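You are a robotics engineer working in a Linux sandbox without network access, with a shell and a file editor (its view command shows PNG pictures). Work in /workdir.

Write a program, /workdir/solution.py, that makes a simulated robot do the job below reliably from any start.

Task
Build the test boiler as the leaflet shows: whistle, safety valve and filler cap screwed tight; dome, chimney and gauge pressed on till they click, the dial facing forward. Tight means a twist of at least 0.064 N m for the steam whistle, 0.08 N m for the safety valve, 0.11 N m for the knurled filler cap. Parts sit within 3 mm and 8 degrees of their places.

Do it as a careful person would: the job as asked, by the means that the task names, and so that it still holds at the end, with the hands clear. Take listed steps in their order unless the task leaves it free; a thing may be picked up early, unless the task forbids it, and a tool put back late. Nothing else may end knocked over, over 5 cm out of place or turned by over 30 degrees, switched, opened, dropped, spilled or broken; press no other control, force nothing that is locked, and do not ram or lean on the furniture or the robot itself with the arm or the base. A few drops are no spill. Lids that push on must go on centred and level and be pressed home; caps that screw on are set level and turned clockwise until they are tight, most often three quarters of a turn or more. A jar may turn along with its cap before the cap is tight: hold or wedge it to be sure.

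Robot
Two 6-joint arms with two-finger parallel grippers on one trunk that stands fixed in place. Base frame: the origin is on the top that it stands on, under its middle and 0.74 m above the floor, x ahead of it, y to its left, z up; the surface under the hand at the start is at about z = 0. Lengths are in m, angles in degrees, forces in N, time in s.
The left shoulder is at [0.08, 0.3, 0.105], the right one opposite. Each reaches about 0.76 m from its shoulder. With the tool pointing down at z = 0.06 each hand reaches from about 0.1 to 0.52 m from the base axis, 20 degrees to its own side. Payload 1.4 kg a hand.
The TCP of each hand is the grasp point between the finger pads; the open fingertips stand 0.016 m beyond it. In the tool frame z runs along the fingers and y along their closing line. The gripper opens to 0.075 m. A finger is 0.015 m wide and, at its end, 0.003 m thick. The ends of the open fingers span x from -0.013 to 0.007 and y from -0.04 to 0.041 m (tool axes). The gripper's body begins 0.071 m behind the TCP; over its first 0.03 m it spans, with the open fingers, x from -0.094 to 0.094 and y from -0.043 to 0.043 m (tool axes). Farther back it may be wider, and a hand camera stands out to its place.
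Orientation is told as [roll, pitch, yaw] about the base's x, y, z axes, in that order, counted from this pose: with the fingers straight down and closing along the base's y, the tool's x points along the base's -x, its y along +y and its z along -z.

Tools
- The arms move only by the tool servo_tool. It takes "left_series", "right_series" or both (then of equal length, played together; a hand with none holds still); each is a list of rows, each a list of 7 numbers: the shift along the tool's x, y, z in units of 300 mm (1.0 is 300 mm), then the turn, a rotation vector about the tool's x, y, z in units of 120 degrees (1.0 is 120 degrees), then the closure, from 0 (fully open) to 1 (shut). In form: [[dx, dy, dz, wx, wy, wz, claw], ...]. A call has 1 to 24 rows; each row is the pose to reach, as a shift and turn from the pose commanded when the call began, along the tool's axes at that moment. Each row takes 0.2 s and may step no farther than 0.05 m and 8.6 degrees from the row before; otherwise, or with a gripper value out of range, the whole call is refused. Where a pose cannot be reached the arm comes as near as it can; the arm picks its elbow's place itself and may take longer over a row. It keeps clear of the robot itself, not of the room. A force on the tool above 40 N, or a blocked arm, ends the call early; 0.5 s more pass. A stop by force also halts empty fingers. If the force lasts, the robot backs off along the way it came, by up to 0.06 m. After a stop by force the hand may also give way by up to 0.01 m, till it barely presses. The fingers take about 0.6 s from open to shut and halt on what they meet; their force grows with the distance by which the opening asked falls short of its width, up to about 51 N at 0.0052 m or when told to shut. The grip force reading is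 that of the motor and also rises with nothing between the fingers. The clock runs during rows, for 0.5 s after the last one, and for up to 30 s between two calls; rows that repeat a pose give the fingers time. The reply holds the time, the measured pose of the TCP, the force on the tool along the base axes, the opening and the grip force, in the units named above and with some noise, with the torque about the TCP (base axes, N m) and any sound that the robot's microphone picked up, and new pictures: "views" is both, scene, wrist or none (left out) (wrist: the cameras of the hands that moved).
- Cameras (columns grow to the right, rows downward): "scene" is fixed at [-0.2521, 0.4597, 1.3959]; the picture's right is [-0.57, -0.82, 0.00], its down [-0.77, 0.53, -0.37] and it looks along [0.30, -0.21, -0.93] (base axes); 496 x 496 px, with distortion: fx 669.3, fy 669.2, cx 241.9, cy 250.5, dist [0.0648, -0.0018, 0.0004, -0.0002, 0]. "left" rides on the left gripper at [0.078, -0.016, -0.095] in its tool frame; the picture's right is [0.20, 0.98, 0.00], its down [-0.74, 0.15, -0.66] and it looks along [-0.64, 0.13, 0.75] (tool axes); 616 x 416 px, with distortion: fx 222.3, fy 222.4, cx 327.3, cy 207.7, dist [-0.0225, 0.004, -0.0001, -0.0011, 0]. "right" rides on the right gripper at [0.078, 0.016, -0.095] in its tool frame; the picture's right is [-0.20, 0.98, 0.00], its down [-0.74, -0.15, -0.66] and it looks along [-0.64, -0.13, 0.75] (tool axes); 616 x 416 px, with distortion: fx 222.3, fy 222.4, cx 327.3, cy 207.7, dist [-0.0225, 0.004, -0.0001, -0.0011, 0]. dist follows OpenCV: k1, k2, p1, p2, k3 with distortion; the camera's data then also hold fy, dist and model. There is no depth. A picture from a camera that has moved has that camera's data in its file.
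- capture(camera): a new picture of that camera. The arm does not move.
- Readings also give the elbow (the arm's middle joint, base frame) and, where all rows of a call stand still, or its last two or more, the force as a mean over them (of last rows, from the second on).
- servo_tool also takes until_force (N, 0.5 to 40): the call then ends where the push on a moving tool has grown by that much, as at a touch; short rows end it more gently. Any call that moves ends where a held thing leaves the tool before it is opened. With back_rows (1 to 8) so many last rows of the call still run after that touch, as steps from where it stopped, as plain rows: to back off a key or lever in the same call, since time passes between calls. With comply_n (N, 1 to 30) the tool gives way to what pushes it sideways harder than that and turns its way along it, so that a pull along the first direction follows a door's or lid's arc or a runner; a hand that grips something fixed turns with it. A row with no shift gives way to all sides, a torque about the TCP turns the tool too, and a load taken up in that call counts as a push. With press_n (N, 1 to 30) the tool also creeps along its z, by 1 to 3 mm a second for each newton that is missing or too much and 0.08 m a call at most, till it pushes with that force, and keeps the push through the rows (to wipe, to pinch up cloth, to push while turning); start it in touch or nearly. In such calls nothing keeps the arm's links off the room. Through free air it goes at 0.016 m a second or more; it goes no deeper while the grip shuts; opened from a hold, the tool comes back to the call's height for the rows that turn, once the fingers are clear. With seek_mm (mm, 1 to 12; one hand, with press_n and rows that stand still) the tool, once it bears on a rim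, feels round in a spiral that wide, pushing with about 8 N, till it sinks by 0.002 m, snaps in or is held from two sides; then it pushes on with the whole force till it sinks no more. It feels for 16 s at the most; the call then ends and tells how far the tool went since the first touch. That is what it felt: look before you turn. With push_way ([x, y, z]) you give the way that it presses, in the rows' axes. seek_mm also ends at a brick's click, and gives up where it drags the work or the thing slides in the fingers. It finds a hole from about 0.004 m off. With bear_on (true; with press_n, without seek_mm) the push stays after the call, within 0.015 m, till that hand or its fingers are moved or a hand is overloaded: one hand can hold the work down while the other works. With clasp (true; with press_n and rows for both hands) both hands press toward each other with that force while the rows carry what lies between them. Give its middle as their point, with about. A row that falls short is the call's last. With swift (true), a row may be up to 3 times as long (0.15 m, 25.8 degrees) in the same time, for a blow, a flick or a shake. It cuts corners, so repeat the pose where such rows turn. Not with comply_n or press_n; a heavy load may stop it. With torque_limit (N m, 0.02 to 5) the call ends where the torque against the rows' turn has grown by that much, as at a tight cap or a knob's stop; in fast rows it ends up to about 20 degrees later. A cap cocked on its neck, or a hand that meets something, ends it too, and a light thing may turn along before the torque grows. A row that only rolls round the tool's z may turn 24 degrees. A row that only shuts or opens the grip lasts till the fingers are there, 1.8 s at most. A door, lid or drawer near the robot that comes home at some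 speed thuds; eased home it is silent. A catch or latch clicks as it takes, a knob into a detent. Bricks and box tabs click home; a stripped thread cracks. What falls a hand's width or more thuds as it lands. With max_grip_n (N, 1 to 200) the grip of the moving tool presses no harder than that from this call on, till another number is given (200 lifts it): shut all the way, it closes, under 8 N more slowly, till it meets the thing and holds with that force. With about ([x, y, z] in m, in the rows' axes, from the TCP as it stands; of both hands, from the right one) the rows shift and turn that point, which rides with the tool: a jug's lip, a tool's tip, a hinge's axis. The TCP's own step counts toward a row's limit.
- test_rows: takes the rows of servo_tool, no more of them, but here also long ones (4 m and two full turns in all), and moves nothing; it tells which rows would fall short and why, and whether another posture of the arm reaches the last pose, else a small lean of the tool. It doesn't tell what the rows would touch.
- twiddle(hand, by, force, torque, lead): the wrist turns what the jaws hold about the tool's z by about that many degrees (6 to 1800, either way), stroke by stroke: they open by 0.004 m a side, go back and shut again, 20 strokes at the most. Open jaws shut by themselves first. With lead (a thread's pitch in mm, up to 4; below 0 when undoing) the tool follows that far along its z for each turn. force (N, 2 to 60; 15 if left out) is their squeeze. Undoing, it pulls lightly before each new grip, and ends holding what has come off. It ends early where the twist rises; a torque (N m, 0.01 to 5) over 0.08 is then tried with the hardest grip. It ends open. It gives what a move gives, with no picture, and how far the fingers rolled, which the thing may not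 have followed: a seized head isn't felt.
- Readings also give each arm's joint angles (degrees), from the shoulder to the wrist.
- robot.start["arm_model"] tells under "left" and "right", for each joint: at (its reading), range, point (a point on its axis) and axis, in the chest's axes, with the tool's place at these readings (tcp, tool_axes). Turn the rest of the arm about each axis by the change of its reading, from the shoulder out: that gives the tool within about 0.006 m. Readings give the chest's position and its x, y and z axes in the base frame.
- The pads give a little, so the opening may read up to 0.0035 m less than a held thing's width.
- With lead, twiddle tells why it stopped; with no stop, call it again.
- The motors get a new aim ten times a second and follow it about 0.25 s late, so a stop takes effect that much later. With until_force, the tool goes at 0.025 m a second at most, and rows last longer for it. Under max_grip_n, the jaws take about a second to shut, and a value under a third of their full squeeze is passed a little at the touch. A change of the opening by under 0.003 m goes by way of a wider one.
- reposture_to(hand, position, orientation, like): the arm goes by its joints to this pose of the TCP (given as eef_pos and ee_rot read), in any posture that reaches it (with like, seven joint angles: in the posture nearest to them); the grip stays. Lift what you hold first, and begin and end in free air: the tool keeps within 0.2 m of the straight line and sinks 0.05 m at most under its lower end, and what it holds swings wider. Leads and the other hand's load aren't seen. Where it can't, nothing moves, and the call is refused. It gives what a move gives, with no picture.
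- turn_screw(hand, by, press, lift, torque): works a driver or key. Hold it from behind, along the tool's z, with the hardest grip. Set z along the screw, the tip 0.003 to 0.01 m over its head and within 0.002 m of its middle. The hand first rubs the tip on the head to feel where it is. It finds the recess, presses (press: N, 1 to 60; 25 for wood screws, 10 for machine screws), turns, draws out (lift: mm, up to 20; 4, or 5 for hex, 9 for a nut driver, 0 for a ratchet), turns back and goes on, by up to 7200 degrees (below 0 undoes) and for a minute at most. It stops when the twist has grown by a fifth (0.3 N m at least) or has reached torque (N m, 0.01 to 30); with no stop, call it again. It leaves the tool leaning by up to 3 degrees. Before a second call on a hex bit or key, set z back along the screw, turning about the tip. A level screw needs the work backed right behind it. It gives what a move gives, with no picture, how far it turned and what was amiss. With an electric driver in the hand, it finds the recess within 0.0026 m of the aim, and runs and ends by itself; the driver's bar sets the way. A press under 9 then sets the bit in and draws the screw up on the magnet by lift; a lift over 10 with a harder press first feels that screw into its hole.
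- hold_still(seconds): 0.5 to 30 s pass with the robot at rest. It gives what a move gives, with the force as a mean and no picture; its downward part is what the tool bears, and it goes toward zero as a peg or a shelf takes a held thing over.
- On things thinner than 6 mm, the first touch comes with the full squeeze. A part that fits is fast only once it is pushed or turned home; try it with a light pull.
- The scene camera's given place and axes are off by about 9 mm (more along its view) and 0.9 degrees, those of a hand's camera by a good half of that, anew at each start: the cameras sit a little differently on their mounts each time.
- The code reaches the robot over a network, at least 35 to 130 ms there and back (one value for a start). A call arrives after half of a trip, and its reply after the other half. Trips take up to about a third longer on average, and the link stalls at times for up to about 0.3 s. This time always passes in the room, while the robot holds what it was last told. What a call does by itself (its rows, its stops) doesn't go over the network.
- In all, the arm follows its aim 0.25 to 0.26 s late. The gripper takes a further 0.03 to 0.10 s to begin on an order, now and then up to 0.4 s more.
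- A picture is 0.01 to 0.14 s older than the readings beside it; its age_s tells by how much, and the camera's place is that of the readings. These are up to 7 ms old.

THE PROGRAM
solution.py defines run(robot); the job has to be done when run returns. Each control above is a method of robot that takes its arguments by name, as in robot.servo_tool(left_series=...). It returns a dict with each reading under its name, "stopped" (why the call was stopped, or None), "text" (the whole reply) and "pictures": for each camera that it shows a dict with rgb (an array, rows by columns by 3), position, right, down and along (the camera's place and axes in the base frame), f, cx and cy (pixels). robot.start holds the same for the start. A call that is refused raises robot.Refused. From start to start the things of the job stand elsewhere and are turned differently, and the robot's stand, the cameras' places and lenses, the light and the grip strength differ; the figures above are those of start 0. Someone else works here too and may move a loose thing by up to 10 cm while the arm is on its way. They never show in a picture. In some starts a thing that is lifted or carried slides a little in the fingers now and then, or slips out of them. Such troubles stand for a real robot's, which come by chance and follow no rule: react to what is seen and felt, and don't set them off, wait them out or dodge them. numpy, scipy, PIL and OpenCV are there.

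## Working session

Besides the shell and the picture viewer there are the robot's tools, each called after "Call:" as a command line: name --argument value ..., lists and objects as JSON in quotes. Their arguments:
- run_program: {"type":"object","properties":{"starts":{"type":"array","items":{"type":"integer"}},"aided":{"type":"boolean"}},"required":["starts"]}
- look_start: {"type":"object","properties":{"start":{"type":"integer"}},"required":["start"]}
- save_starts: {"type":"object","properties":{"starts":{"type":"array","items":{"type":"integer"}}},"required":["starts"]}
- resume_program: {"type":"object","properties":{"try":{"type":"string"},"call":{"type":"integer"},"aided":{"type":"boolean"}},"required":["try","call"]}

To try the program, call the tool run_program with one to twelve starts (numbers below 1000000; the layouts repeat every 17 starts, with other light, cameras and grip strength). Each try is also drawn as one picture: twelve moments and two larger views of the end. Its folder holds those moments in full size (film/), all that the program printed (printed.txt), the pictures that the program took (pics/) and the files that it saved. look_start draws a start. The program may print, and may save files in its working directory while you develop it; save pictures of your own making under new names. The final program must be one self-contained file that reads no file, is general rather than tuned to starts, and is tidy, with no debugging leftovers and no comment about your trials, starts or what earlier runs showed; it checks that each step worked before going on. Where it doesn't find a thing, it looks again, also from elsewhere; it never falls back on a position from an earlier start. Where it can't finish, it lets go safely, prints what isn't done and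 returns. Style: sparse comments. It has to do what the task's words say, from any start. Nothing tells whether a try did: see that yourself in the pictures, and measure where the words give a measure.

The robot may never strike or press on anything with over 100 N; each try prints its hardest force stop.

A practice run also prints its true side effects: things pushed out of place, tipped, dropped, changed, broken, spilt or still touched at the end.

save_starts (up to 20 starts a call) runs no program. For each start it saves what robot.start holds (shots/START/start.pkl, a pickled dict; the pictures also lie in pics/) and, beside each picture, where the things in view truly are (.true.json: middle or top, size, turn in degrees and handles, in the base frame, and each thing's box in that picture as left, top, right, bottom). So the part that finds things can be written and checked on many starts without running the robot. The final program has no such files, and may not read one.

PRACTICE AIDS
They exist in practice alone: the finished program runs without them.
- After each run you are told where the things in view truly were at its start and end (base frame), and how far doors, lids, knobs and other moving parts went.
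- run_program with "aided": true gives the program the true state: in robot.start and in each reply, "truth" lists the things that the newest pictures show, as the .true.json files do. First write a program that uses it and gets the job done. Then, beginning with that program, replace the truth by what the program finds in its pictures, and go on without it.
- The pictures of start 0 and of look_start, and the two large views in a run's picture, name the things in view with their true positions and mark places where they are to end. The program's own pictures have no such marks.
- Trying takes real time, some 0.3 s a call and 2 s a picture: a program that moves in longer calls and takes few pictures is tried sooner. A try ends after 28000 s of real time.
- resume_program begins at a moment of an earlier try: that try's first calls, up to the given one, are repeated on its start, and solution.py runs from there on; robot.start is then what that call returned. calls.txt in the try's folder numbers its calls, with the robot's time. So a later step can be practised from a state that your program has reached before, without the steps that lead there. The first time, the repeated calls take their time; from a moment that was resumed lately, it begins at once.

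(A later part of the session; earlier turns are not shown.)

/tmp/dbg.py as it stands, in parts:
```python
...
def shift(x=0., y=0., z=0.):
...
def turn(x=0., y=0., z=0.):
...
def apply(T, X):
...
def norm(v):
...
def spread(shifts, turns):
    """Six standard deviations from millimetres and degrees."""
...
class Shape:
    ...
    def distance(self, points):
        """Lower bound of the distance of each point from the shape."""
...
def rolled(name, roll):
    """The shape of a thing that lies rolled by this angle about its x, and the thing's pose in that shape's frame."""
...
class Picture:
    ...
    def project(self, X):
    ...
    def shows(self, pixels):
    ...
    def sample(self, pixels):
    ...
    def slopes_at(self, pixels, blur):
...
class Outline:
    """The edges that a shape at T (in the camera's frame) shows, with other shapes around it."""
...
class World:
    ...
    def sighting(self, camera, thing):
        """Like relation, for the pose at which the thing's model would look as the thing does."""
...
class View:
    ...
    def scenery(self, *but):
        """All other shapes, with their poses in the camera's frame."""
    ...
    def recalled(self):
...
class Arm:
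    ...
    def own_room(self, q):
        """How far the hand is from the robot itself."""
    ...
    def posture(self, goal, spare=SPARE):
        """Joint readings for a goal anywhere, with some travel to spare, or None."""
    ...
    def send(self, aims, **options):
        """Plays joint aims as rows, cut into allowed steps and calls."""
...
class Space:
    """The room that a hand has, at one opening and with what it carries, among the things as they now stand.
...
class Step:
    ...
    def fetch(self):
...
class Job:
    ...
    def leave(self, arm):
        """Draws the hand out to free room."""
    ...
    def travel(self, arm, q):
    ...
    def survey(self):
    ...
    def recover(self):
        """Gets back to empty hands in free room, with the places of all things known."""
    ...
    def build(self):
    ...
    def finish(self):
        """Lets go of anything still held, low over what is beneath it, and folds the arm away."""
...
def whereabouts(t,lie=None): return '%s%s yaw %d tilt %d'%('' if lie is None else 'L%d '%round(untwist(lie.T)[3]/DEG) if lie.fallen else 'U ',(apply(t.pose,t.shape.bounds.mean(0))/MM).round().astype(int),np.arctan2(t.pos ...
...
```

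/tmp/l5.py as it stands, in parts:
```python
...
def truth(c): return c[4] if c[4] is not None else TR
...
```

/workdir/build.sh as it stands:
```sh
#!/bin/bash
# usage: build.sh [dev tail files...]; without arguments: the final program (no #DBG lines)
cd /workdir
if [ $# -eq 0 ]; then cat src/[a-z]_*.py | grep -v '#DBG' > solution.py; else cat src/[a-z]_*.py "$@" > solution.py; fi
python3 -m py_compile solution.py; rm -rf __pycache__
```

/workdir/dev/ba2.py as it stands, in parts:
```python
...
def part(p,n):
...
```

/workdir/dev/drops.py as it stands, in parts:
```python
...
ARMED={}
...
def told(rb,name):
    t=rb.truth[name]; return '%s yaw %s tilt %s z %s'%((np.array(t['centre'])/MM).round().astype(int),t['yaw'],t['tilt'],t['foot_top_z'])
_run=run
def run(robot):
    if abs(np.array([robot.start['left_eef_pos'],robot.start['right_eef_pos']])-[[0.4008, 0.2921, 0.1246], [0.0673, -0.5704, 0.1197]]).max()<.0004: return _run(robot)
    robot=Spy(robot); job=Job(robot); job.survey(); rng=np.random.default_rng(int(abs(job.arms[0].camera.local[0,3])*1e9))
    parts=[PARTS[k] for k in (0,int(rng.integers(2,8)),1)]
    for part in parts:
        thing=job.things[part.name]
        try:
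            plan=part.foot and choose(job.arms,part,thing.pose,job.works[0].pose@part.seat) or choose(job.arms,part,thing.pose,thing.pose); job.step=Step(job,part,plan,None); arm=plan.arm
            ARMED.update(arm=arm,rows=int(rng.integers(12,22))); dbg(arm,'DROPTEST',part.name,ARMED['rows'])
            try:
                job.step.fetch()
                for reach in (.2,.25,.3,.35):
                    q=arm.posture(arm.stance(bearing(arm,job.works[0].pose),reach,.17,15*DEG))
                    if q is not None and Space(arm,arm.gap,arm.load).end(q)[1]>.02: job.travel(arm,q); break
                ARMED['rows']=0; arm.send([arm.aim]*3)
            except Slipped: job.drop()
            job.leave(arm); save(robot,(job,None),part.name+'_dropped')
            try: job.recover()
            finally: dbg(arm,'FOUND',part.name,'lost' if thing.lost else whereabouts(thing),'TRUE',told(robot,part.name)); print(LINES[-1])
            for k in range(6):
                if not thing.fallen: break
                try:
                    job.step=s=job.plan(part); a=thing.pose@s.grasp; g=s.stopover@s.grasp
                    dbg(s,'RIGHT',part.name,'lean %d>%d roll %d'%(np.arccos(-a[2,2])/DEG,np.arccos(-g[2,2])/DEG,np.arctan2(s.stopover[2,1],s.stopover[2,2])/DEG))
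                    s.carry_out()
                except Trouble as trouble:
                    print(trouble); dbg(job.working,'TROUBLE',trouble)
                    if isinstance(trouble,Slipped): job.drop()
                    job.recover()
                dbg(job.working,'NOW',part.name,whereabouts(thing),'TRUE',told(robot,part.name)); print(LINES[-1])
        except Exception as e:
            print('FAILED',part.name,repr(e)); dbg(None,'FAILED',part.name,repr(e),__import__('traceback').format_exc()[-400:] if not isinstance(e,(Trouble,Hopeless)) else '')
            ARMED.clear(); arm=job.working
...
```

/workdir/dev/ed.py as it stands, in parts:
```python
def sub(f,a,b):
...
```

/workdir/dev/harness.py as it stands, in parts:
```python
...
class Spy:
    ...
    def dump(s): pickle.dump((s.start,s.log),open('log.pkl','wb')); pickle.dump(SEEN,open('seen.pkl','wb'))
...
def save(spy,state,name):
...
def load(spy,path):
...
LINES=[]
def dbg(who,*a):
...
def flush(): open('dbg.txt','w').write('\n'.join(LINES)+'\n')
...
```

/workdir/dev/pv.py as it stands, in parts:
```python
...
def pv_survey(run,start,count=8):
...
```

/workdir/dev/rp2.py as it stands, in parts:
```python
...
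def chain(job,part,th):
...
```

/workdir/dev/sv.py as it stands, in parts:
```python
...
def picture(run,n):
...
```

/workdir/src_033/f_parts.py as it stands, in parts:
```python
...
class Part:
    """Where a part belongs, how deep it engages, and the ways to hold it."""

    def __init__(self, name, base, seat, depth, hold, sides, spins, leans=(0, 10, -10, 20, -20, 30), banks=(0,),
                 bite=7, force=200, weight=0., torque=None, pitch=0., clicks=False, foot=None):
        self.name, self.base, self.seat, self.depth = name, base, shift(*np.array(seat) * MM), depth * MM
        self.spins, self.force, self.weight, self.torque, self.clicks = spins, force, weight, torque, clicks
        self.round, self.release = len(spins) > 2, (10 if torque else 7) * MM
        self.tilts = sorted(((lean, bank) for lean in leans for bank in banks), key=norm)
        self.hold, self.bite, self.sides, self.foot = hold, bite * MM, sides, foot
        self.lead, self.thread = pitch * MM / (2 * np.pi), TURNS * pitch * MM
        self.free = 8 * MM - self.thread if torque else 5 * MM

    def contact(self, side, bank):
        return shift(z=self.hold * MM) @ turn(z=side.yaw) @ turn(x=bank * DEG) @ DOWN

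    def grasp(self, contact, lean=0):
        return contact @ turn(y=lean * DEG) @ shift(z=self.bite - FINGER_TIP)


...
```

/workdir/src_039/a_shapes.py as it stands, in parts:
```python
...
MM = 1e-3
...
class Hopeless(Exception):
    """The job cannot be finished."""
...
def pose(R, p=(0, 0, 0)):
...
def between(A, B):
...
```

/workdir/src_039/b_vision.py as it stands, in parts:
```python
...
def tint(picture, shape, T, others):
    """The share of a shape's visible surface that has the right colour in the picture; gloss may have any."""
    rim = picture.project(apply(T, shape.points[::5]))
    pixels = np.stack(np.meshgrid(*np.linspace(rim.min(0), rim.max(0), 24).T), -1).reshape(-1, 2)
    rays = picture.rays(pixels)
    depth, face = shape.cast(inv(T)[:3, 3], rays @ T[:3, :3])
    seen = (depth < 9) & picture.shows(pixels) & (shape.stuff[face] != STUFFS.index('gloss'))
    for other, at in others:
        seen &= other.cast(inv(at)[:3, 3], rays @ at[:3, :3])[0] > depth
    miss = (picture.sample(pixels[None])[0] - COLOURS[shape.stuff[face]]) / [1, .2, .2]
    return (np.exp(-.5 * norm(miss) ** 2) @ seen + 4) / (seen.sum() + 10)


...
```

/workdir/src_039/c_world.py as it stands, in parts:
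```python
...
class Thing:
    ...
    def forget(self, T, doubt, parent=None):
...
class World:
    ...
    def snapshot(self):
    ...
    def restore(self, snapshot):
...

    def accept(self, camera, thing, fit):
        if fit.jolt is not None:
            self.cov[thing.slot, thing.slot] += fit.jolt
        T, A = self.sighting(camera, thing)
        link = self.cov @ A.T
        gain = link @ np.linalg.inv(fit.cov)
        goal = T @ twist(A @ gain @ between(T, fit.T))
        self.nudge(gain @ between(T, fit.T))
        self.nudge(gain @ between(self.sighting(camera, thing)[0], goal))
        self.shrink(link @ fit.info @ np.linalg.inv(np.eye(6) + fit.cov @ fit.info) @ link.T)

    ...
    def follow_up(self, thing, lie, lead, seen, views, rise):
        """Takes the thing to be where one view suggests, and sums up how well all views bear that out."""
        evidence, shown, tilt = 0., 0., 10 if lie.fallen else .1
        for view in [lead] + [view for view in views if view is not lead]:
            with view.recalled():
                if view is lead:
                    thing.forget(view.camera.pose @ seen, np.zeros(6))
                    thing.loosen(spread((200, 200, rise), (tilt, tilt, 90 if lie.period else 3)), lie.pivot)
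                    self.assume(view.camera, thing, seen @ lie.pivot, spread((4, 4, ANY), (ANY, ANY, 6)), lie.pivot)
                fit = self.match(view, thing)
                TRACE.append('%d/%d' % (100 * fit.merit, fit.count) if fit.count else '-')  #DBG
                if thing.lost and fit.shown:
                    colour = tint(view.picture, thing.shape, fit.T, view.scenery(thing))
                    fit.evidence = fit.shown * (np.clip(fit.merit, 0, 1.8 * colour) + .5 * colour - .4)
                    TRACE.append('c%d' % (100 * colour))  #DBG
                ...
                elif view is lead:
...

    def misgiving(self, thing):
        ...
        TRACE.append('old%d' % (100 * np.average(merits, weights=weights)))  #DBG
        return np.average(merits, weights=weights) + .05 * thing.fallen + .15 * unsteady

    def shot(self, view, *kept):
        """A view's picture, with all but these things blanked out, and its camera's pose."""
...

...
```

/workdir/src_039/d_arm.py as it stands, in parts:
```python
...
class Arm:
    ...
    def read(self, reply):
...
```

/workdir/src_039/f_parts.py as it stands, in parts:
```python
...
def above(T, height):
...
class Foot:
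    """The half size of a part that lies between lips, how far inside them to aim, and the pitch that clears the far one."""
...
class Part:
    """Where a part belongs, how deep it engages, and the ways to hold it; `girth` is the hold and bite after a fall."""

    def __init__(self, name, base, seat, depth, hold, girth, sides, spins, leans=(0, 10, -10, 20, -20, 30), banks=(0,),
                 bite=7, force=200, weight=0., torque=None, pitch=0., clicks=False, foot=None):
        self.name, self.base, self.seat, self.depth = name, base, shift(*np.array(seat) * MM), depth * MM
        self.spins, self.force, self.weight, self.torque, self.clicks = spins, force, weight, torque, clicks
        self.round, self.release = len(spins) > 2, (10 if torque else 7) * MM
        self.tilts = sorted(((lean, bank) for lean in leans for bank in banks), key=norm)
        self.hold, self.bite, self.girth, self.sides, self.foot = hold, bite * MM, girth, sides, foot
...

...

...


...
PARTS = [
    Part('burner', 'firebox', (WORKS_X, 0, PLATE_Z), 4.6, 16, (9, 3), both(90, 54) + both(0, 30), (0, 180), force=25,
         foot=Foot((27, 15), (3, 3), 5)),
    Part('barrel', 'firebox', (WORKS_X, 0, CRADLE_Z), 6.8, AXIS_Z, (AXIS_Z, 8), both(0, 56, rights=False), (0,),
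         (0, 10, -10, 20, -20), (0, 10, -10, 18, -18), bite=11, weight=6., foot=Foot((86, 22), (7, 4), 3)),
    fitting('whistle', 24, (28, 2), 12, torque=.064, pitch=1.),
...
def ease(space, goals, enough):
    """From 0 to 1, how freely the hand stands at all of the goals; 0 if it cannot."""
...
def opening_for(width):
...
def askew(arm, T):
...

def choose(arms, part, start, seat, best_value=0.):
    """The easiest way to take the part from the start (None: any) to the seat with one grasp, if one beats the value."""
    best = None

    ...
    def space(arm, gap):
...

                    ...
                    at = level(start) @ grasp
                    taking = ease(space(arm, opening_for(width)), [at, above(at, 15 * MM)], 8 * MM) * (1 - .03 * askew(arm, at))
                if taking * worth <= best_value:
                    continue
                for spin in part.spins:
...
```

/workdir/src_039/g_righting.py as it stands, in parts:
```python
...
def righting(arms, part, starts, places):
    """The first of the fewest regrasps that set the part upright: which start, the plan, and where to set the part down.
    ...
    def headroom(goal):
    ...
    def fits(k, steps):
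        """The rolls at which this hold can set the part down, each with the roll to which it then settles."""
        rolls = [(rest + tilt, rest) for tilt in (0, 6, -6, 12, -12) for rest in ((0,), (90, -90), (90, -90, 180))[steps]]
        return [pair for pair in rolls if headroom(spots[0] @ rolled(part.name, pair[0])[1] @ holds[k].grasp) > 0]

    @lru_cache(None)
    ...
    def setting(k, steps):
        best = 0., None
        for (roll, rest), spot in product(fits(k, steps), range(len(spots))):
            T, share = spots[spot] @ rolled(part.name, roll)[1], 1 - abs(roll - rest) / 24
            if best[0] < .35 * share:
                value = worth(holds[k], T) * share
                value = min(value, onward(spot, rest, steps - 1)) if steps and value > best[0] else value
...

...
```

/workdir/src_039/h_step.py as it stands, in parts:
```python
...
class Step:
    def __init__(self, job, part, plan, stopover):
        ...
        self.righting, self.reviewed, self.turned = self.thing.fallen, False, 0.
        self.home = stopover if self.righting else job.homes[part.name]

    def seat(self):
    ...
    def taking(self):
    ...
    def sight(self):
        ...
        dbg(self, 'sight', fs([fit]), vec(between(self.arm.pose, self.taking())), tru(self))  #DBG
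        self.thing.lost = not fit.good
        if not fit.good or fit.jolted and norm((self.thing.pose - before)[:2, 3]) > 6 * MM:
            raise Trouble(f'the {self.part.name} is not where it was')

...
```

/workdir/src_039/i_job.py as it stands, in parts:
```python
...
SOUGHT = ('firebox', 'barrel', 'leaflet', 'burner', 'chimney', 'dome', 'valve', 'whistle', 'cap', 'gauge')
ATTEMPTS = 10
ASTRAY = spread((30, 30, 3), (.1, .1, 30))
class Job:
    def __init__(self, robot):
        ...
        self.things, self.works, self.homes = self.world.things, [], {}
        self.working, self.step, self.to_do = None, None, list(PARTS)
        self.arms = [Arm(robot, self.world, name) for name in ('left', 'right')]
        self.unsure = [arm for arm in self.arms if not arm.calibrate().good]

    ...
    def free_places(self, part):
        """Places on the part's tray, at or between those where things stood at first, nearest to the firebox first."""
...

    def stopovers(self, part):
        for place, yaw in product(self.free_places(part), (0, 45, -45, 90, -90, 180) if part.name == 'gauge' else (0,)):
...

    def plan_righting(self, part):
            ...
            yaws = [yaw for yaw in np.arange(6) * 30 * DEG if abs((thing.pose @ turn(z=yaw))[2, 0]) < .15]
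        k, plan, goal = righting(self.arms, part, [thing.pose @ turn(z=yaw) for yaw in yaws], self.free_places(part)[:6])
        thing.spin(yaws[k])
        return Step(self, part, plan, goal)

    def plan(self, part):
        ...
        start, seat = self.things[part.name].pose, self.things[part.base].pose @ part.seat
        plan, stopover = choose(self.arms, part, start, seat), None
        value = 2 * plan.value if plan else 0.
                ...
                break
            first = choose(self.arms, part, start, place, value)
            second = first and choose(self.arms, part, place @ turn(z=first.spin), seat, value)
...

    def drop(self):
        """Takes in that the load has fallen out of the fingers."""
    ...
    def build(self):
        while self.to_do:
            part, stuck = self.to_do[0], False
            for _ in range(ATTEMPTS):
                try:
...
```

```bash
cd /workdir && cat dev/ed.py && cat > /tmp/e6.py <<'E'
exec(open('/workdir/dev/ed.py').read())
sub('b_vision','''    """The share of a shape's visible surface that has the right colour in the picture; gloss may have any."""''','''    """The share of a shape's visible surface that has the right colour in the picture; gloss may also mirror any other."""''')
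sub('b_vision','''    seen = (depth < 9) & picture.shows(pixels) & (shape.stuff[face] != STUFFS.index('gloss'))
''','''    seen = (depth < 9) & picture.shows(pixels)
''')
sub('b_vision','''    miss = (picture.sample(pixels[None])[0] - COLOURS[shape.stuff[face]]) / [1, .2, .2]
    return (np.exp(-.5 * norm(miss) ** 2) @ seen + 4) / (seen.sum() + 10)
''','''    gloss, brass = shape.stuff[face] == STUFFS.index('gloss'), STUFFS.index('brass')
    stuff = np.where(gloss, brass, shape.stuff[face])
    leeway = np.where(stuff[:, None] == brass, [1, .3, .2], [1, .2, .2])
    right = np.exp(-.5 * norm((picture.sample(pixels[None])[0] - COLOURS[stuff]) / leeway) ** 2)
    seen &= ~gloss | (right > .4)
    return (right @ seen + 4) / (seen.sum() + 10)
''')
sub('c_world','''(np.clip(fit.merit, 0, 1.8 * colour) + .5 * colour - .4)''','''(np.clip(fit.merit, 0, 1.8 * colour) + min(.5 * colour, fit.merit) - .4)''')
sub('c_world','''+ .15 * unsteady''','''+ .1 * unsteady''')
sub('c_world','''    def accept(self, camera, thing, fit):''','''    def hidden(self, view, thing):
        """The share of a thing's edges that other things hide in a view."""
        T = self.sighting(view.camera, thing)[0]
        shown, whole = (len(Outline(view.picture, thing.shape, T, others)) for others in (view.scenery(thing), ()))
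        return 1 - shown / max(whole, 1)

    def accept(self, camera, thing, fit):''')
sub('c_world','''    def shot(self, view, *kept):''','''    def bare(self, place):
        """Whether the first pictures show plain table all round a place."""
        points, edges = place + np.mgrid[-.05:.051:.005, -.05:.051:.005, :1].reshape(3, -1).T, []
        for view in self.backdrops:
            with view.recalled():
                X = apply(inv(view.camera.pose), points)
            pixels = view.picture.project(X)
            shown = view.picture.shows(pixels) & (X[:, 2] > .05) & (norm(X) < .45)
            edges.append(np.where(shown, norm(view.picture.slopes_at(pixels, 1)[:, 6:]), np.inf))
        return np.mean(np.min(edges, 0) > .15) < .02

    def shot(self, view, *kept):''')
sub('h_step','''        self.thing.lost = not fit.good
        if not fit.good or fit.jolted and''','''        self.thing.lost = not fit.good and self.world.hidden(self.arm.view, self.thing) < .55
        if self.thing.lost or fit.jolted and''')
E
python3 /tmp/e6.py && grep -n "def grip" -A22 src/d_arm.py && grep -n "Slipped" src/*.py
```

```text
def sub(f,a,b):
    f='/workdir/'+f; s=open(f).read(); assert s.count(a)==1,(f,a,s.count(a)); open(f,'w').write(s.replace(a,b))
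def cut(f,a,b,new):
    f='/workdir/'+f; s=open(f).read(); assert s.count(a)==1,(f,a,s.count(a)); i=s.index(a); j=s.index(b,i+1) if b else len(s); open(f,'w').write(s[:i]+new+s[j:])Traceback (most recent call last):
  File "/tmp/e6.py", line 2, in <module>
    sub('b_vision','''    """The share of a shape's visible surface that has the right colour in the picture; gloss may have any."""''','''    """The share of a shape's visible surface that has the right colour in the picture; gloss may also mirror any other."""''')
    ~~~^^^^^^^^^^^^^^^^^^^^^^^^^^^^^^^^^^^^^^^^^^^^^^^^^^^^^^^^^^^^^^^^^^^^^^^^^^^^^^^^^^^^^^^^^^^^^^^^^^^^^^^^^^^^^^^^^^^^^^^^^^^^^^^^^^^^^^^^^^^^^^^^^^^^^^^^^^^^^^^^^^^^^^^^^^^^^^^^^^^^^^^^^^^^^^^^^^^^^^^^^^^^^^^^^^^^^^^^^^^^^^^^^^^^^^^^^^^^^^^^^^^^^^^^^^^^^^^^^^^
  File "<string>", line 2, in sub
FileNotFoundError: [Errno 2] No such file or directory: '/workdir/b_vision'
```

```bash
cd /workdir && export OMP_NUM_THREADS=1 && sed -i -E "s/^sub\('([a-i]_[a-z]+)'/sub('src\/\1.py'/" /tmp/e6.py && python3 /tmp/e6.py && grep -n "def grip" -A22 src/d_arm.py && grep -n "Slipped" src/*.py | grep -v except; cat > /tmp/m3.py <<'E'
exec(open('/workdir/dev/pv.py').read())
out=[]
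for run in ('040_start195','040_start199'):
    job=pv_survey(run,int(run[-3:])); w=job.world
    xs,ys=np.arange(.1,.55,.003),np.arange(.75,-.75,-.003); P=np.stack(np.meshgrid(xs[::-1],ys,[0],indexing='ij'),-1)[:,:,0]
    acc=np.zeros(P.shape); n=np.zeros(P.shape[:2]); E=[]
    for v in w.backdrops:
        with v.recalled(): X=apply(inv(v.camera.pose),P)
        u=v.picture.project(X); ok=v.picture.shows(u)&(X[...,2]>.05)&(norm(X)<.45)
        acc+=cv2.remap(v.picture.rgb,u.astype(np.float32),None,cv2.INTER_LINEAR)*ok[...,None]; n+=ok
        E.append(np.where(ok,norm(v.picture.slopes_at(u,1)[...,6:]),np.nan))
    im=(acc/np.maximum(n,1)[...,None]).astype(np.uint8)[...,::-1].copy(); e=np.nan_to_num(np.nanmin(E,0),nan=1); im[e>.15]=im[e>.15]//2+np.uint8([127,0,0])
    im=cv2.resize(im,None,fx=2.2,fy=2.2)
    for x in np.arange(.2,.45,.04):
        for y in np.arange(-.66,.67,.04):
            if w.bare(np.array([x,y,0])): cv2.circle(im,(int((.75-y)/.003*2.2),int((.55-x)/.003*2.2)),3,(0,0,255),-1)
    out.append(im); print(sorted(round(h[1,3],2) for h in job.homes.values()))
cv2.imwrite('/workdir/v/m.png',np.vstack(out))
E
python3 /tmp/m3.py 2>&1 | grep -v Warn | tail
```

```text
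324:    def grip(self, opening, force=200):
325-        """A wrist under strain may fall short of its aim as the fingers move; it then stays where it is."""
326-        self.opening = opening
327-        try:
328-            self.send([self.aim] * 3, max_grip_n=force)
329-        except Stopped:
330-            self.send([self.aim] * 3, max_grip_n=force)
331-
332-    def fingers(self):
333-        return Shape(finger_solids(self.gap / MM))
334-
335-    def calibrate(self):
336-        """Finds the camera's place on the hand from the fingers in its picture."""
337-        fingers = Thing(self.world, 'fingers', EYE, spread(.1, .05), self)
338-        fingers.shape = self.fingers()
339-        return self.world.spot(self.view, fingers)
340-
341-    def look(self, *things):
342-        """Takes a picture and fits these things in it, the largest first."""
343-        reply = self.robot.capture(camera=self.name)
344-        self.listen(reply)
345-        picture = Picture(reply['pictures'][self.name], LAST_ROW)
346-        shoulder, elbow, _ = self.chain.rods(self.q)[1]
src/a_shapes.py:37:class Slipped(Trouble):
src/d_arm.py:235:                raise Slipped(f'the {self.load.name} has slipped out of the fingers')
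src/i_job.py:243:                    if isinstance(trouble, Slipped):
  im=(acc/np.maximum(n,1)[...,None]).astype(np.uint8)[...,::-1].copy(); e=np.nan_to_num(np.nanmin(E,0),nan=1); im[e>.15]=im[e>.15]//2+np.uint8([127,0,0])
[np.float64(-0.18), np.float64(-0.18), np.float64(-0.11), np.float64(-0.11), np.float64(-0.05), np.float64(-0.05), np.float64(0.19), np.float64(0.2), np.float64(0.45), np.float64(0.5)]
[np.float64(-0.59), np.float64(-0.58), np.float64(-0.53), np.float64(-0.51), np.float64(-0.46), np.float64(-0.45), np.float64(-0.24), np.float64(-0.2), np.float64(0.05), np.float64(0.1)]
```

View /workdir/v/m.png

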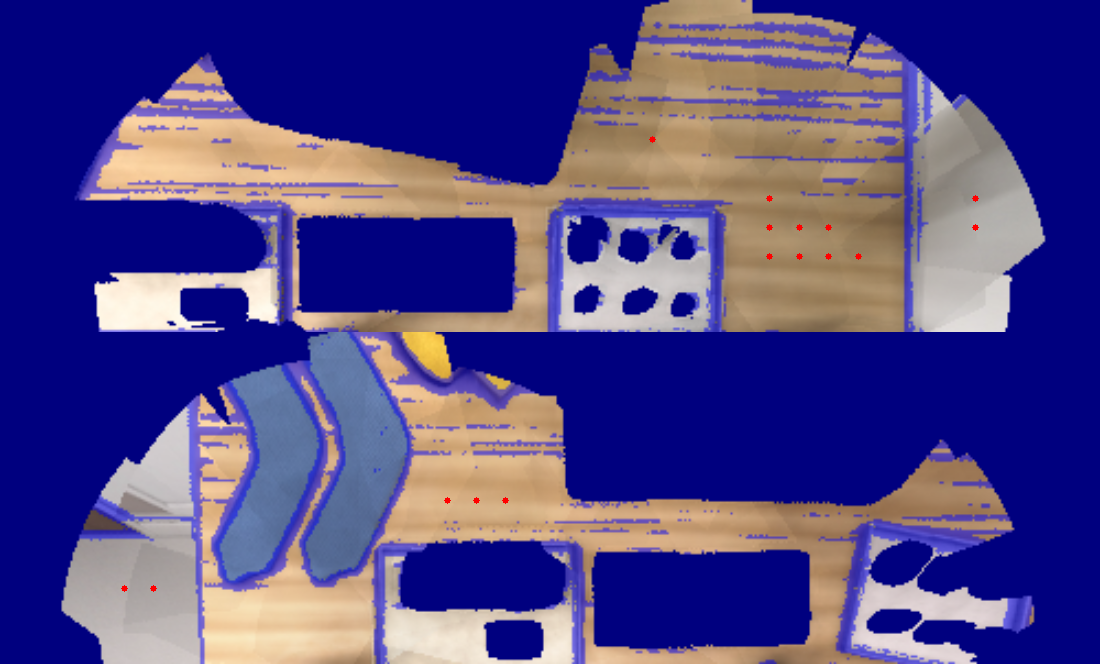

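```bash
cd /workdir && export OMP_NUM_THREADS=1 && cat > /tmp/e7.py <<'E'
exec(open('/workdir/dev/ed.py').read())
sub('src/c_world.py','''np.mgrid[-.05:.051:.005, -.05:.051:.005, :1]''','''np.mgrid[-.04:.041:.004, -.04:.041:.004, :1]''')
sub('src/c_world.py','''        return np.mean(np.min(edges, 0) > .15) < .02
''','''        edges = np.min(edges, 0)
        return np.isfinite(edges).mean() > .7 and (edges[np.isfinite(edges)] > .45).mean() < .01
''')
sub('src/f_parts.py','''    """Where a part belongs, how deep it engages, and the ways to hold it; `girth` is the hold and bite after a fall."""
''','''    """Where a part belongs, how deep it engages, and the ways to hold it.

    `girth` is the hold and bite after a fall, `settles` the tilt from which it falls back on to its foot and its side.
    """
''')
sub('src/f_parts.py','''clicks=False, foot=None):''','''clicks=False, foot=None, settles=(12, 12)):''')
sub('src/f_parts.py','''        self.round, self.release = len(spins) > 2, (10 if torque else 7) * MM
''','''        self.round, self.release, self.settles = len(spins) > 2, (10 if torque else 7) * MM, settles
''')
sub('src/f_parts.py','''         foot=Foot((27, 15), (3, 3), 5)),''','''         foot=Foot((27, 15), (3, 3), 5), settles=(36, 18)),''')
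sub('src/g_righting.py','''        """The rolls at which this hold can set the part down, each with the roll to which it then settles."""
        rolls = [(rest + tilt, rest) for tilt in (0, 6, -6, 12, -12) for rest in ((0,), (90, -90), (90, -90, 180))[steps]]
        return [pair for pair in rolls if headroom(spots[0] @ rolled(part.name, pair[0])[1] @ holds[k].grasp) > 0]
''','''        """The rolls at which this hold can set the part down, each with the roll to which it settles, and how surely."""
        rolls = [(rest + tilt, rest, 1 - abs(tilt) / part.settles[steps > 0] / 2)
                 for tilt in sorted(range(-36, 37, 6), key=abs) for rest in ((0,), (90, -90), (90, -90, 180))[steps]]
        return [way for way in rolls if way[2] >= .5 and headroom(spots[0] @ rolled(part.name, way[0])[1] @ holds[k].grasp) > 0]
''')
sub('src/g_righting.py','''        for (roll, rest), spot in product(fits(k, steps), range(len(spots))):
            T, share = spots[spot] @ rolled(part.name, roll)[1], 1 - abs(roll - rest) / 24
            if best[0] < .35 * share:
''','''        for (roll, rest, share), spot in product(fits(k, steps), range(len(spots))):
            if best[0] < .35 * share:
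                T = spots[spot] @ rolled(part.name, roll)[1]
''')
sub('src/i_job.py','''    def stopovers(self, part):''','''    def bare_places(self, part):
        """Places on the open table, in the stretch where the things stood at first, nearest to the part first."""
        ys, z = [home[1, 3] for home in self.homes.values()], self.homes[part.name][2, 3] - FLOORS['tray']
        places = np.mgrid[.28:.41:.04, min(ys):max(ys):.06, z:z + 1].reshape(3, -1).T
        for thing in self.things.values():
            if thing.name != part.name:
                places = places[thing.hull.distance(apply(inv(thing.pose), places)) > .05]
        return sorted(filter(self.world.bare, places), key=lambda place: norm(place - self.things[part.name].middle))

    def stopovers(self, part):''')
sub('src/i_job.py','''        k, plan, goal = righting(self.arms, part, [thing.pose @ turn(z=yaw) for yaw in yaws], self.free_places(part)[:6])
''','''        places = self.free_places(part)[:6] + self.bare_places(part)[:12 if part.foot else 2]
        k, plan, goal = righting(self.arms, part, [thing.pose @ turn(z=yaw) for yaw in yaws], places)
''')
E
python3 /tmp/e7.py; sed -i 's/e>.15/e>.45/g' /tmp/m3.py; (python3 /tmp/m3.py >/dev/null 2>&1 &) ; cat > /tmp/r1.py <<'E'
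exec(open('/workdir/dev/rp2.py').read())
job=pv_survey('040_start195',195); w=job.world; th=job.things['burner']; part=PARTS[0]
print([ (p/MM).round().astype(int).tolist() for p in job.bare_places(part)])
for roll in (160,-160,180):
    b=w.snapshot(); t=time.time()
    th.forget(shift(.108,.450,.004)@turn(z=-92*DEG)@rolled('burner',roll)[1],spread(1,1))
    print(roll,whereabouts(th),chain(job,part,th),'%.0fs'%(time.time()-t),flush=True); w.restore(b)
E
timeout 500 python3 /tmp/r1.py
```

```text
[[320, 480, 1], [320, 360, 1], [360, 480, 1], [320, 300, 1], [400, 480, 1], [320, -60, 1], [360, -60, 1], [360, -120, 1], [400, -120, 1], [320, -180, 1], [360, -180, 1], [400, -180, 1]]
160 [108 450  16] yaw -92 tilt 160 ['l w30 lean 20>0 roll 180 at [136. 549.]', 'l w54 lean 34>43 roll 102 at [128. 500.]', 'l w54 lean 19>40 roll 30 at [134. 452.]', 'ok'] 10s
-160 [108 450  16] yaw -92 tilt 160 ['l w54 lean 9>42 roll -108 at [128. 500.]', 'l w54 lean 20>40 roll -30 at [134. 452.]', 'ok'] 3s
180 [108 450  12] yaw -92 tilt 180 ['l w30 lean 0>0 roll 180 at [136. 549.]', 'l w54 lean 34>43 roll 102 at [128. 500.]', 'l w54 lean 19>40 roll 30 at [134. 452.]', 'ok'] 10s
```

View /workdir/v/m.png

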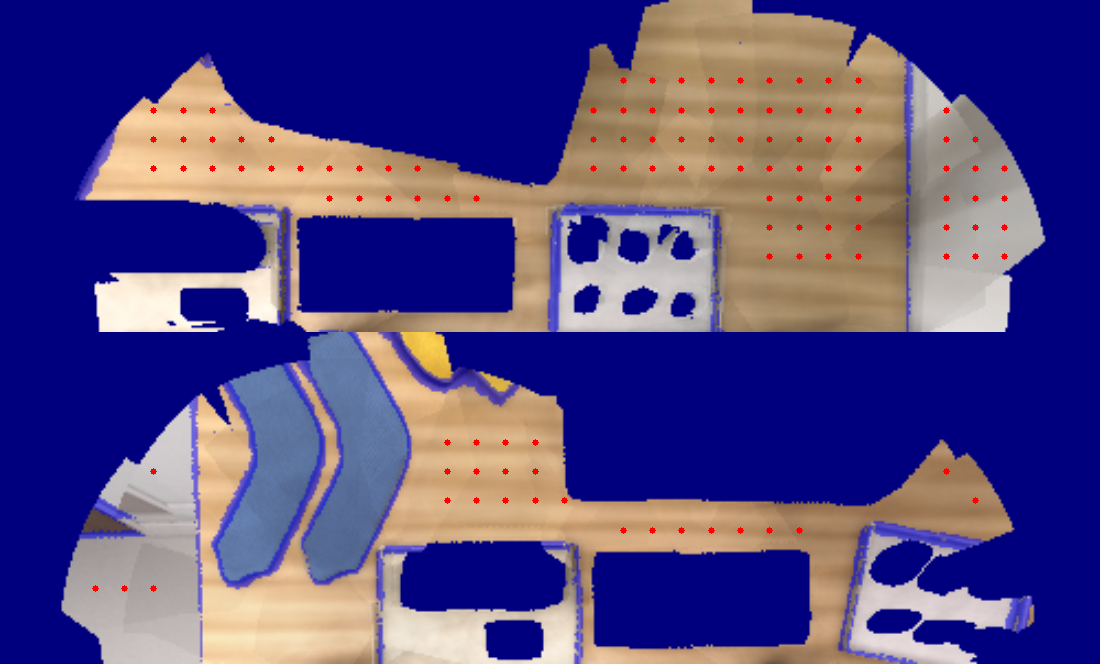

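```bash
cd /workdir && export OMP_NUM_THREADS=1 && cat > /tmp/e8.py <<'E'
exec(open('/workdir/dev/ed.py').read())
sub('src/f_parts.py','''def choose(arms, part, start, seat, best_value=0.):
    """The easiest way to take the part from the start (None: any) to the seat with one grasp, if one beats the value."""
''','''def promise(arm, T, missteps):
    """Less than 1 if the arm has failed more than once with about this tool pose."""
    count = sum(other is arm and norm(between(T, U) / spread(30, 35)) < 1 for other, U in missteps)
    return .3 ** max(count - 1, 0)


def choose(arms, part, start, seat, best_value=0., missteps=()):
    """The easiest way to take the part from the start (None: any) to the seat with one grasp, if one beats the value."""
''')
sub('src/f_parts.py','''                    taking = ease(space(arm, opening_for(width)), [at, above(at, 15 * MM)], 8 * MM) * (1 - .03 * askew(arm, at))
''','''                    taking = ease(space(arm, opening_for(width)), [at, above(at, 15 * MM)], 8 * MM)
                    taking *= (1 - .03 * askew(arm, at)) * promise(arm, at, missteps)
''')
sub('src/i_job.py','''choose(self.arms, part, start, seat), None''','''choose(self.arms, part, start, seat, 0., self.missteps), None''')
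sub('src/i_job.py','''choose(self.arms, part, start, place, value)''','''choose(self.arms, part, start, place, value, self.missteps)''')
sub('src/i_job.py','''        self.working, self.step, self.to_do = None, None, list(PARTS)
''','''        self.working, self.step, self.to_do, self.missteps = None, None, list(PARTS), []
''')
sub('src/i_job.py','''            part, stuck = self.to_do[0], False
''','''            part, stuck, self.missteps = self.to_do[0], False, []
''')
sub('src/i_job.py','''                    if isinstance(trouble, Slipped):
                        self.drop()
                    if isinstance(trouble, Stuck):
                        if stuck:
                            raise Hopeless(f'the {part.name} cannot be taken')
                        stuck = self.things[part.name].lost = True
''','''                    if isinstance(trouble, Slipped):
                        self.drop()
                    elif isinstance(trouble, Stuck):
                        if stuck:
                            raise Hopeless(f'the {part.name} cannot be taken')
                        stuck = self.things[part.name].lost = True
                    else:
                        self.missteps.append((self.step.arm, self.step.take))
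''')
sub('src/i_job.py','ATTEMPTS = 10','ATTEMPTS = 14')
sub('src/h_step.py','''        self.home = stopover if self.righting else job.homes[part.name]
''','''        self.home, self.take = stopover if self.righting else job.homes[part.name], self.taking()
''')
E
python3 /tmp/e8.py; grep -n "class .*Trouble\|class Hopeless" -A2 src/a_shapes.py | grep class; grep -n "barrel=" -A6 src/a_shapes.py; grep -n "^AXIS_Z\|^STUDS\|^BUSH_Z\|AXIS_Z.*=" -A1 src/a_shapes.py | head; grep -h "FOUND barrel\|NOW barrel\|FAILED barrel\|RIGHT barrel" runs/03[3-9]*/dbg.txt | sed -E 's/^n[0-9]+ .*\] (FOUND|NOW|FAILED|RIGHT)/\1/' | cut -c1-170; grep -l "barrel has slipped" runs/*/printed.txt | tr '\n' ' '; grep -h "has slipped" runs/03[6-9]*/printed.txt runs/040*/printed.txt | sort | uniq -c
```

```text
25:class Hopeless(Exception):
29:class Trouble(Exception):
33:class Stopped(Trouble):
37:class Slipped(Trouble):
41:class Stuck(Trouble):
242:    barrel=barrel_solids(),
243-    burner=[box('brass', (-27, 27), (-15, 15), (0, 15.3)), box('white', (-25.5, 25.5), (-13.3, 13.3), (15.3, 16)),
244-            box('gloss', (-26.8, 26.8), (-14.8, 14.8), (-.02, 0)),
245-            *(cone('black', .7, (16, 16.02), (5 * i, 5 * j - 7.5), sides=8) for i in range(-4, 5) for j in range(4))],
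246-    whistle=[nut(13.8, 10), cone('brass', 2.9, (10, 14.4), sides=12), cone('steel', 6, (14.4, 35.3)),
247-             cone('steel', (6, 2.95), (35.3, 38.6))],
248-    valve=[nut(15.7, 9.5), cone('brass', 6.9, (9.5, 15.4)), cone('black', 4.5, (15.4, 27), sides=12),
180:AXIS_Z, BUSH_Z, COLLAR_Z = 36., 67., 52.
181-# Place along the barrel, radius and length of the stud, and radius of its bush.
182:STUDS = dict(chimney=(-86, 8., 9, 13.9), whistle=(-44, 2.8, 8, 8.85), dome=(0, 10.5, 9, 14.55), valve=(44, 3.75, 8, 8.85),
183-             cap=(86, 4.75, 8, 8.85))
--
219:    solids = [cone(*ring, at=(0, AXIS_Z), axis=0, sides=40) for ring in shell]
220-    solids.append(box('black', (-85.2, 85.2), (-21.3, 21.3), (0, 17)))
FOUND barrel [209 392  39] yaw 1 tilt 96 TRUE [223 387  39] yaw -179.0 tilt 95 z [0.0, 0.077]
 FAILED barrel Hopeless('the barrel has fallen where no arm can set it up') 
FOUND barrel [212  66  42] yaw -101 tilt 0 TRUE [213  75  42] yaw -100.0 tilt 0 z [0.004, 0.08]
FOUND barrel [359 380  27] yaw 81 tilt 100 TRUE [346 376  28] yaw -99.0 tilt 99 z [-0.007, 0.062]
 FAILED barrel Hopeless('the barrel has fallen where no arm can set it up') 
FOUND barrel [329 -15  29] yaw -111 tilt 81 TRUE [329 -22  28] yaw -113.0 tilt 81 z [-0.006, 0.062]
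 FAILED barrel Hopeless('the barrel has fallen where no arm can set it up') 
FOUND barrel [238 337  60] yaw -143 tilt 35 TRUE [272 333  61] yaw -146.0 tilt 17 z [-0.006, 0.128]
RIGHT barrel lean 49>14 roll 0
NOW barrel [190 500  48] yaw 118 tilt 6 TRUE [229 499  48] yaw 116.0 tilt 6 z [0.002, 0.094]
runs/032_start87/printed.txt runs/032_start92/printed.txt runs/036_start140/printed.txt runs/039_start193/printed.txt       2 the barrel has slipped out of the fingers
      3 the burner has slipped out of the fingers
      2 the cap has slipped out of the fingers
```

```bash
cd /workdir && export OMP_NUM_THREADS=1 && python3 - <<'E'
import pickle,numpy as np
sig=[np.round([(s:=pickle.load(open(f'shots/{n}/start.pkl','rb')))['left_eef_pos'],s['right_eef_pos']],4).tolist() for n in (195,199)]
src=open('dev/drops.py').read(); head=src[:src.index('_run=run')]
open('dev/drops2.py','w').write(head+'''_run=run
def run(robot):
    mine=any(abs(np.array([robot.start['left_eef_pos'],robot.start['right_eef_pos']])-s).max()<.0004 for s in %s)
    robot=Spy(robot); job=Job(robot); job.survey(); rng=np.random.default_rng(int(abs(job.arms[0].camera.local[0,3])*1e9))
    part=PARTS[0]; thing=job.things['burner']; job.to_do=[part]
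    try:
        for trial in range(0 if mine else 3):
            plan=choose(job.arms,part,thing.pose,thing.pose); job.step=Step(job,part,plan,None); arm=plan.arm
            try:
                job.step.fetch(); done=False
                for tilt in rng.permutation([55,-55]).tolist()+[40,-40,25,-25,0]:
                    for yaw in rng.permutation([0,45,-45,90,-90,135,-135,180]):
                        b=job.homes['burner']; p=b[:3,3]+[.0,0,.13]
                        q=arm.posture(shift(*p)@turn(z=yaw*DEG)@turn(x=tilt*DEG)@inv(thing.local))
                        if q is not None and Space(arm,arm.gap,arm.load).end(q)[1]>.02 and arm.own_room(q)>2*SELF_MARGIN: job.travel(arm,q); done=True; break
                    if done: break
                ARMED.update(arm=arm,rows=0); arm.send([arm.aim]*3)
            except Slipped: job.drop()
            job.leave(arm); save(robot,(job,None),'burner_dropped%%d'%%trial)
            try: job.recover()
            finally: dbg(arm,'FOUND',part.name,'lost' if thing.lost else whereabouts(thing),'TRUE',told(robot,part.name)); print(LINES[-1][-130:])
            if thing.fallen or robot.truth['burner']['tilt']>20: break
        _plan=job.plan
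        def plan(part):
            s=_plan(part); a=thing.pose@s.grasp
            print('NOW',whereabouts(thing),'TRUE',told(robot,'burner'))
            if s.righting: g=s.stopover@s.grasp; print('RIGHT w%%d lean %%d>%%d roll %%d at %%s'%%(s.width/MM,np.arccos(-a[2,2])/DEG,np.arccos(-g[2,2])/DEG,np.arctan2(s.stopover[2,1],s.stopover[2,2])/DEG,(s.stopover[:2,3]/MM).round()))
            return s
        job.plan=plan; job.build(); print('BUILT')
    except Exception as e:
        print('FAILED',repr(e)); dbg(None,'FAILED',repr(e),__import__('traceback').format_exc()[-600:])
    job.finish(); robot.dump(); flush()
'''%sig)
E
./build.sh dev/harness.py; timeout 500 python3 dev/dry.py 62 64:slip@burner,stop@valve 2>&1 | tail -12; ./build.sh dev/harness.py dev/drops2.py; python3 -m py_compile solution.py && echo ok
```

```text
the boiler is built
62 t942 pics 104 cpu 41 ['corner [1 1] 10', 'corner [1 1] 10', 'sweep 27 107 187', 'sweep 62 92 202', 'sweep 47 77 107'] | []
the burner has slipped out of the fingers
the boiler is built
64:slip@burner,stop@valve t924 pics 120 cpu 48 ['corner [-1 -1] 10', 'corner [-1 -1] 7', 'sweep 22 122 152', 'sweep -48 32 112', 'sweep -48 32 112', 'sweep 237 317 397'] | []
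ok
```

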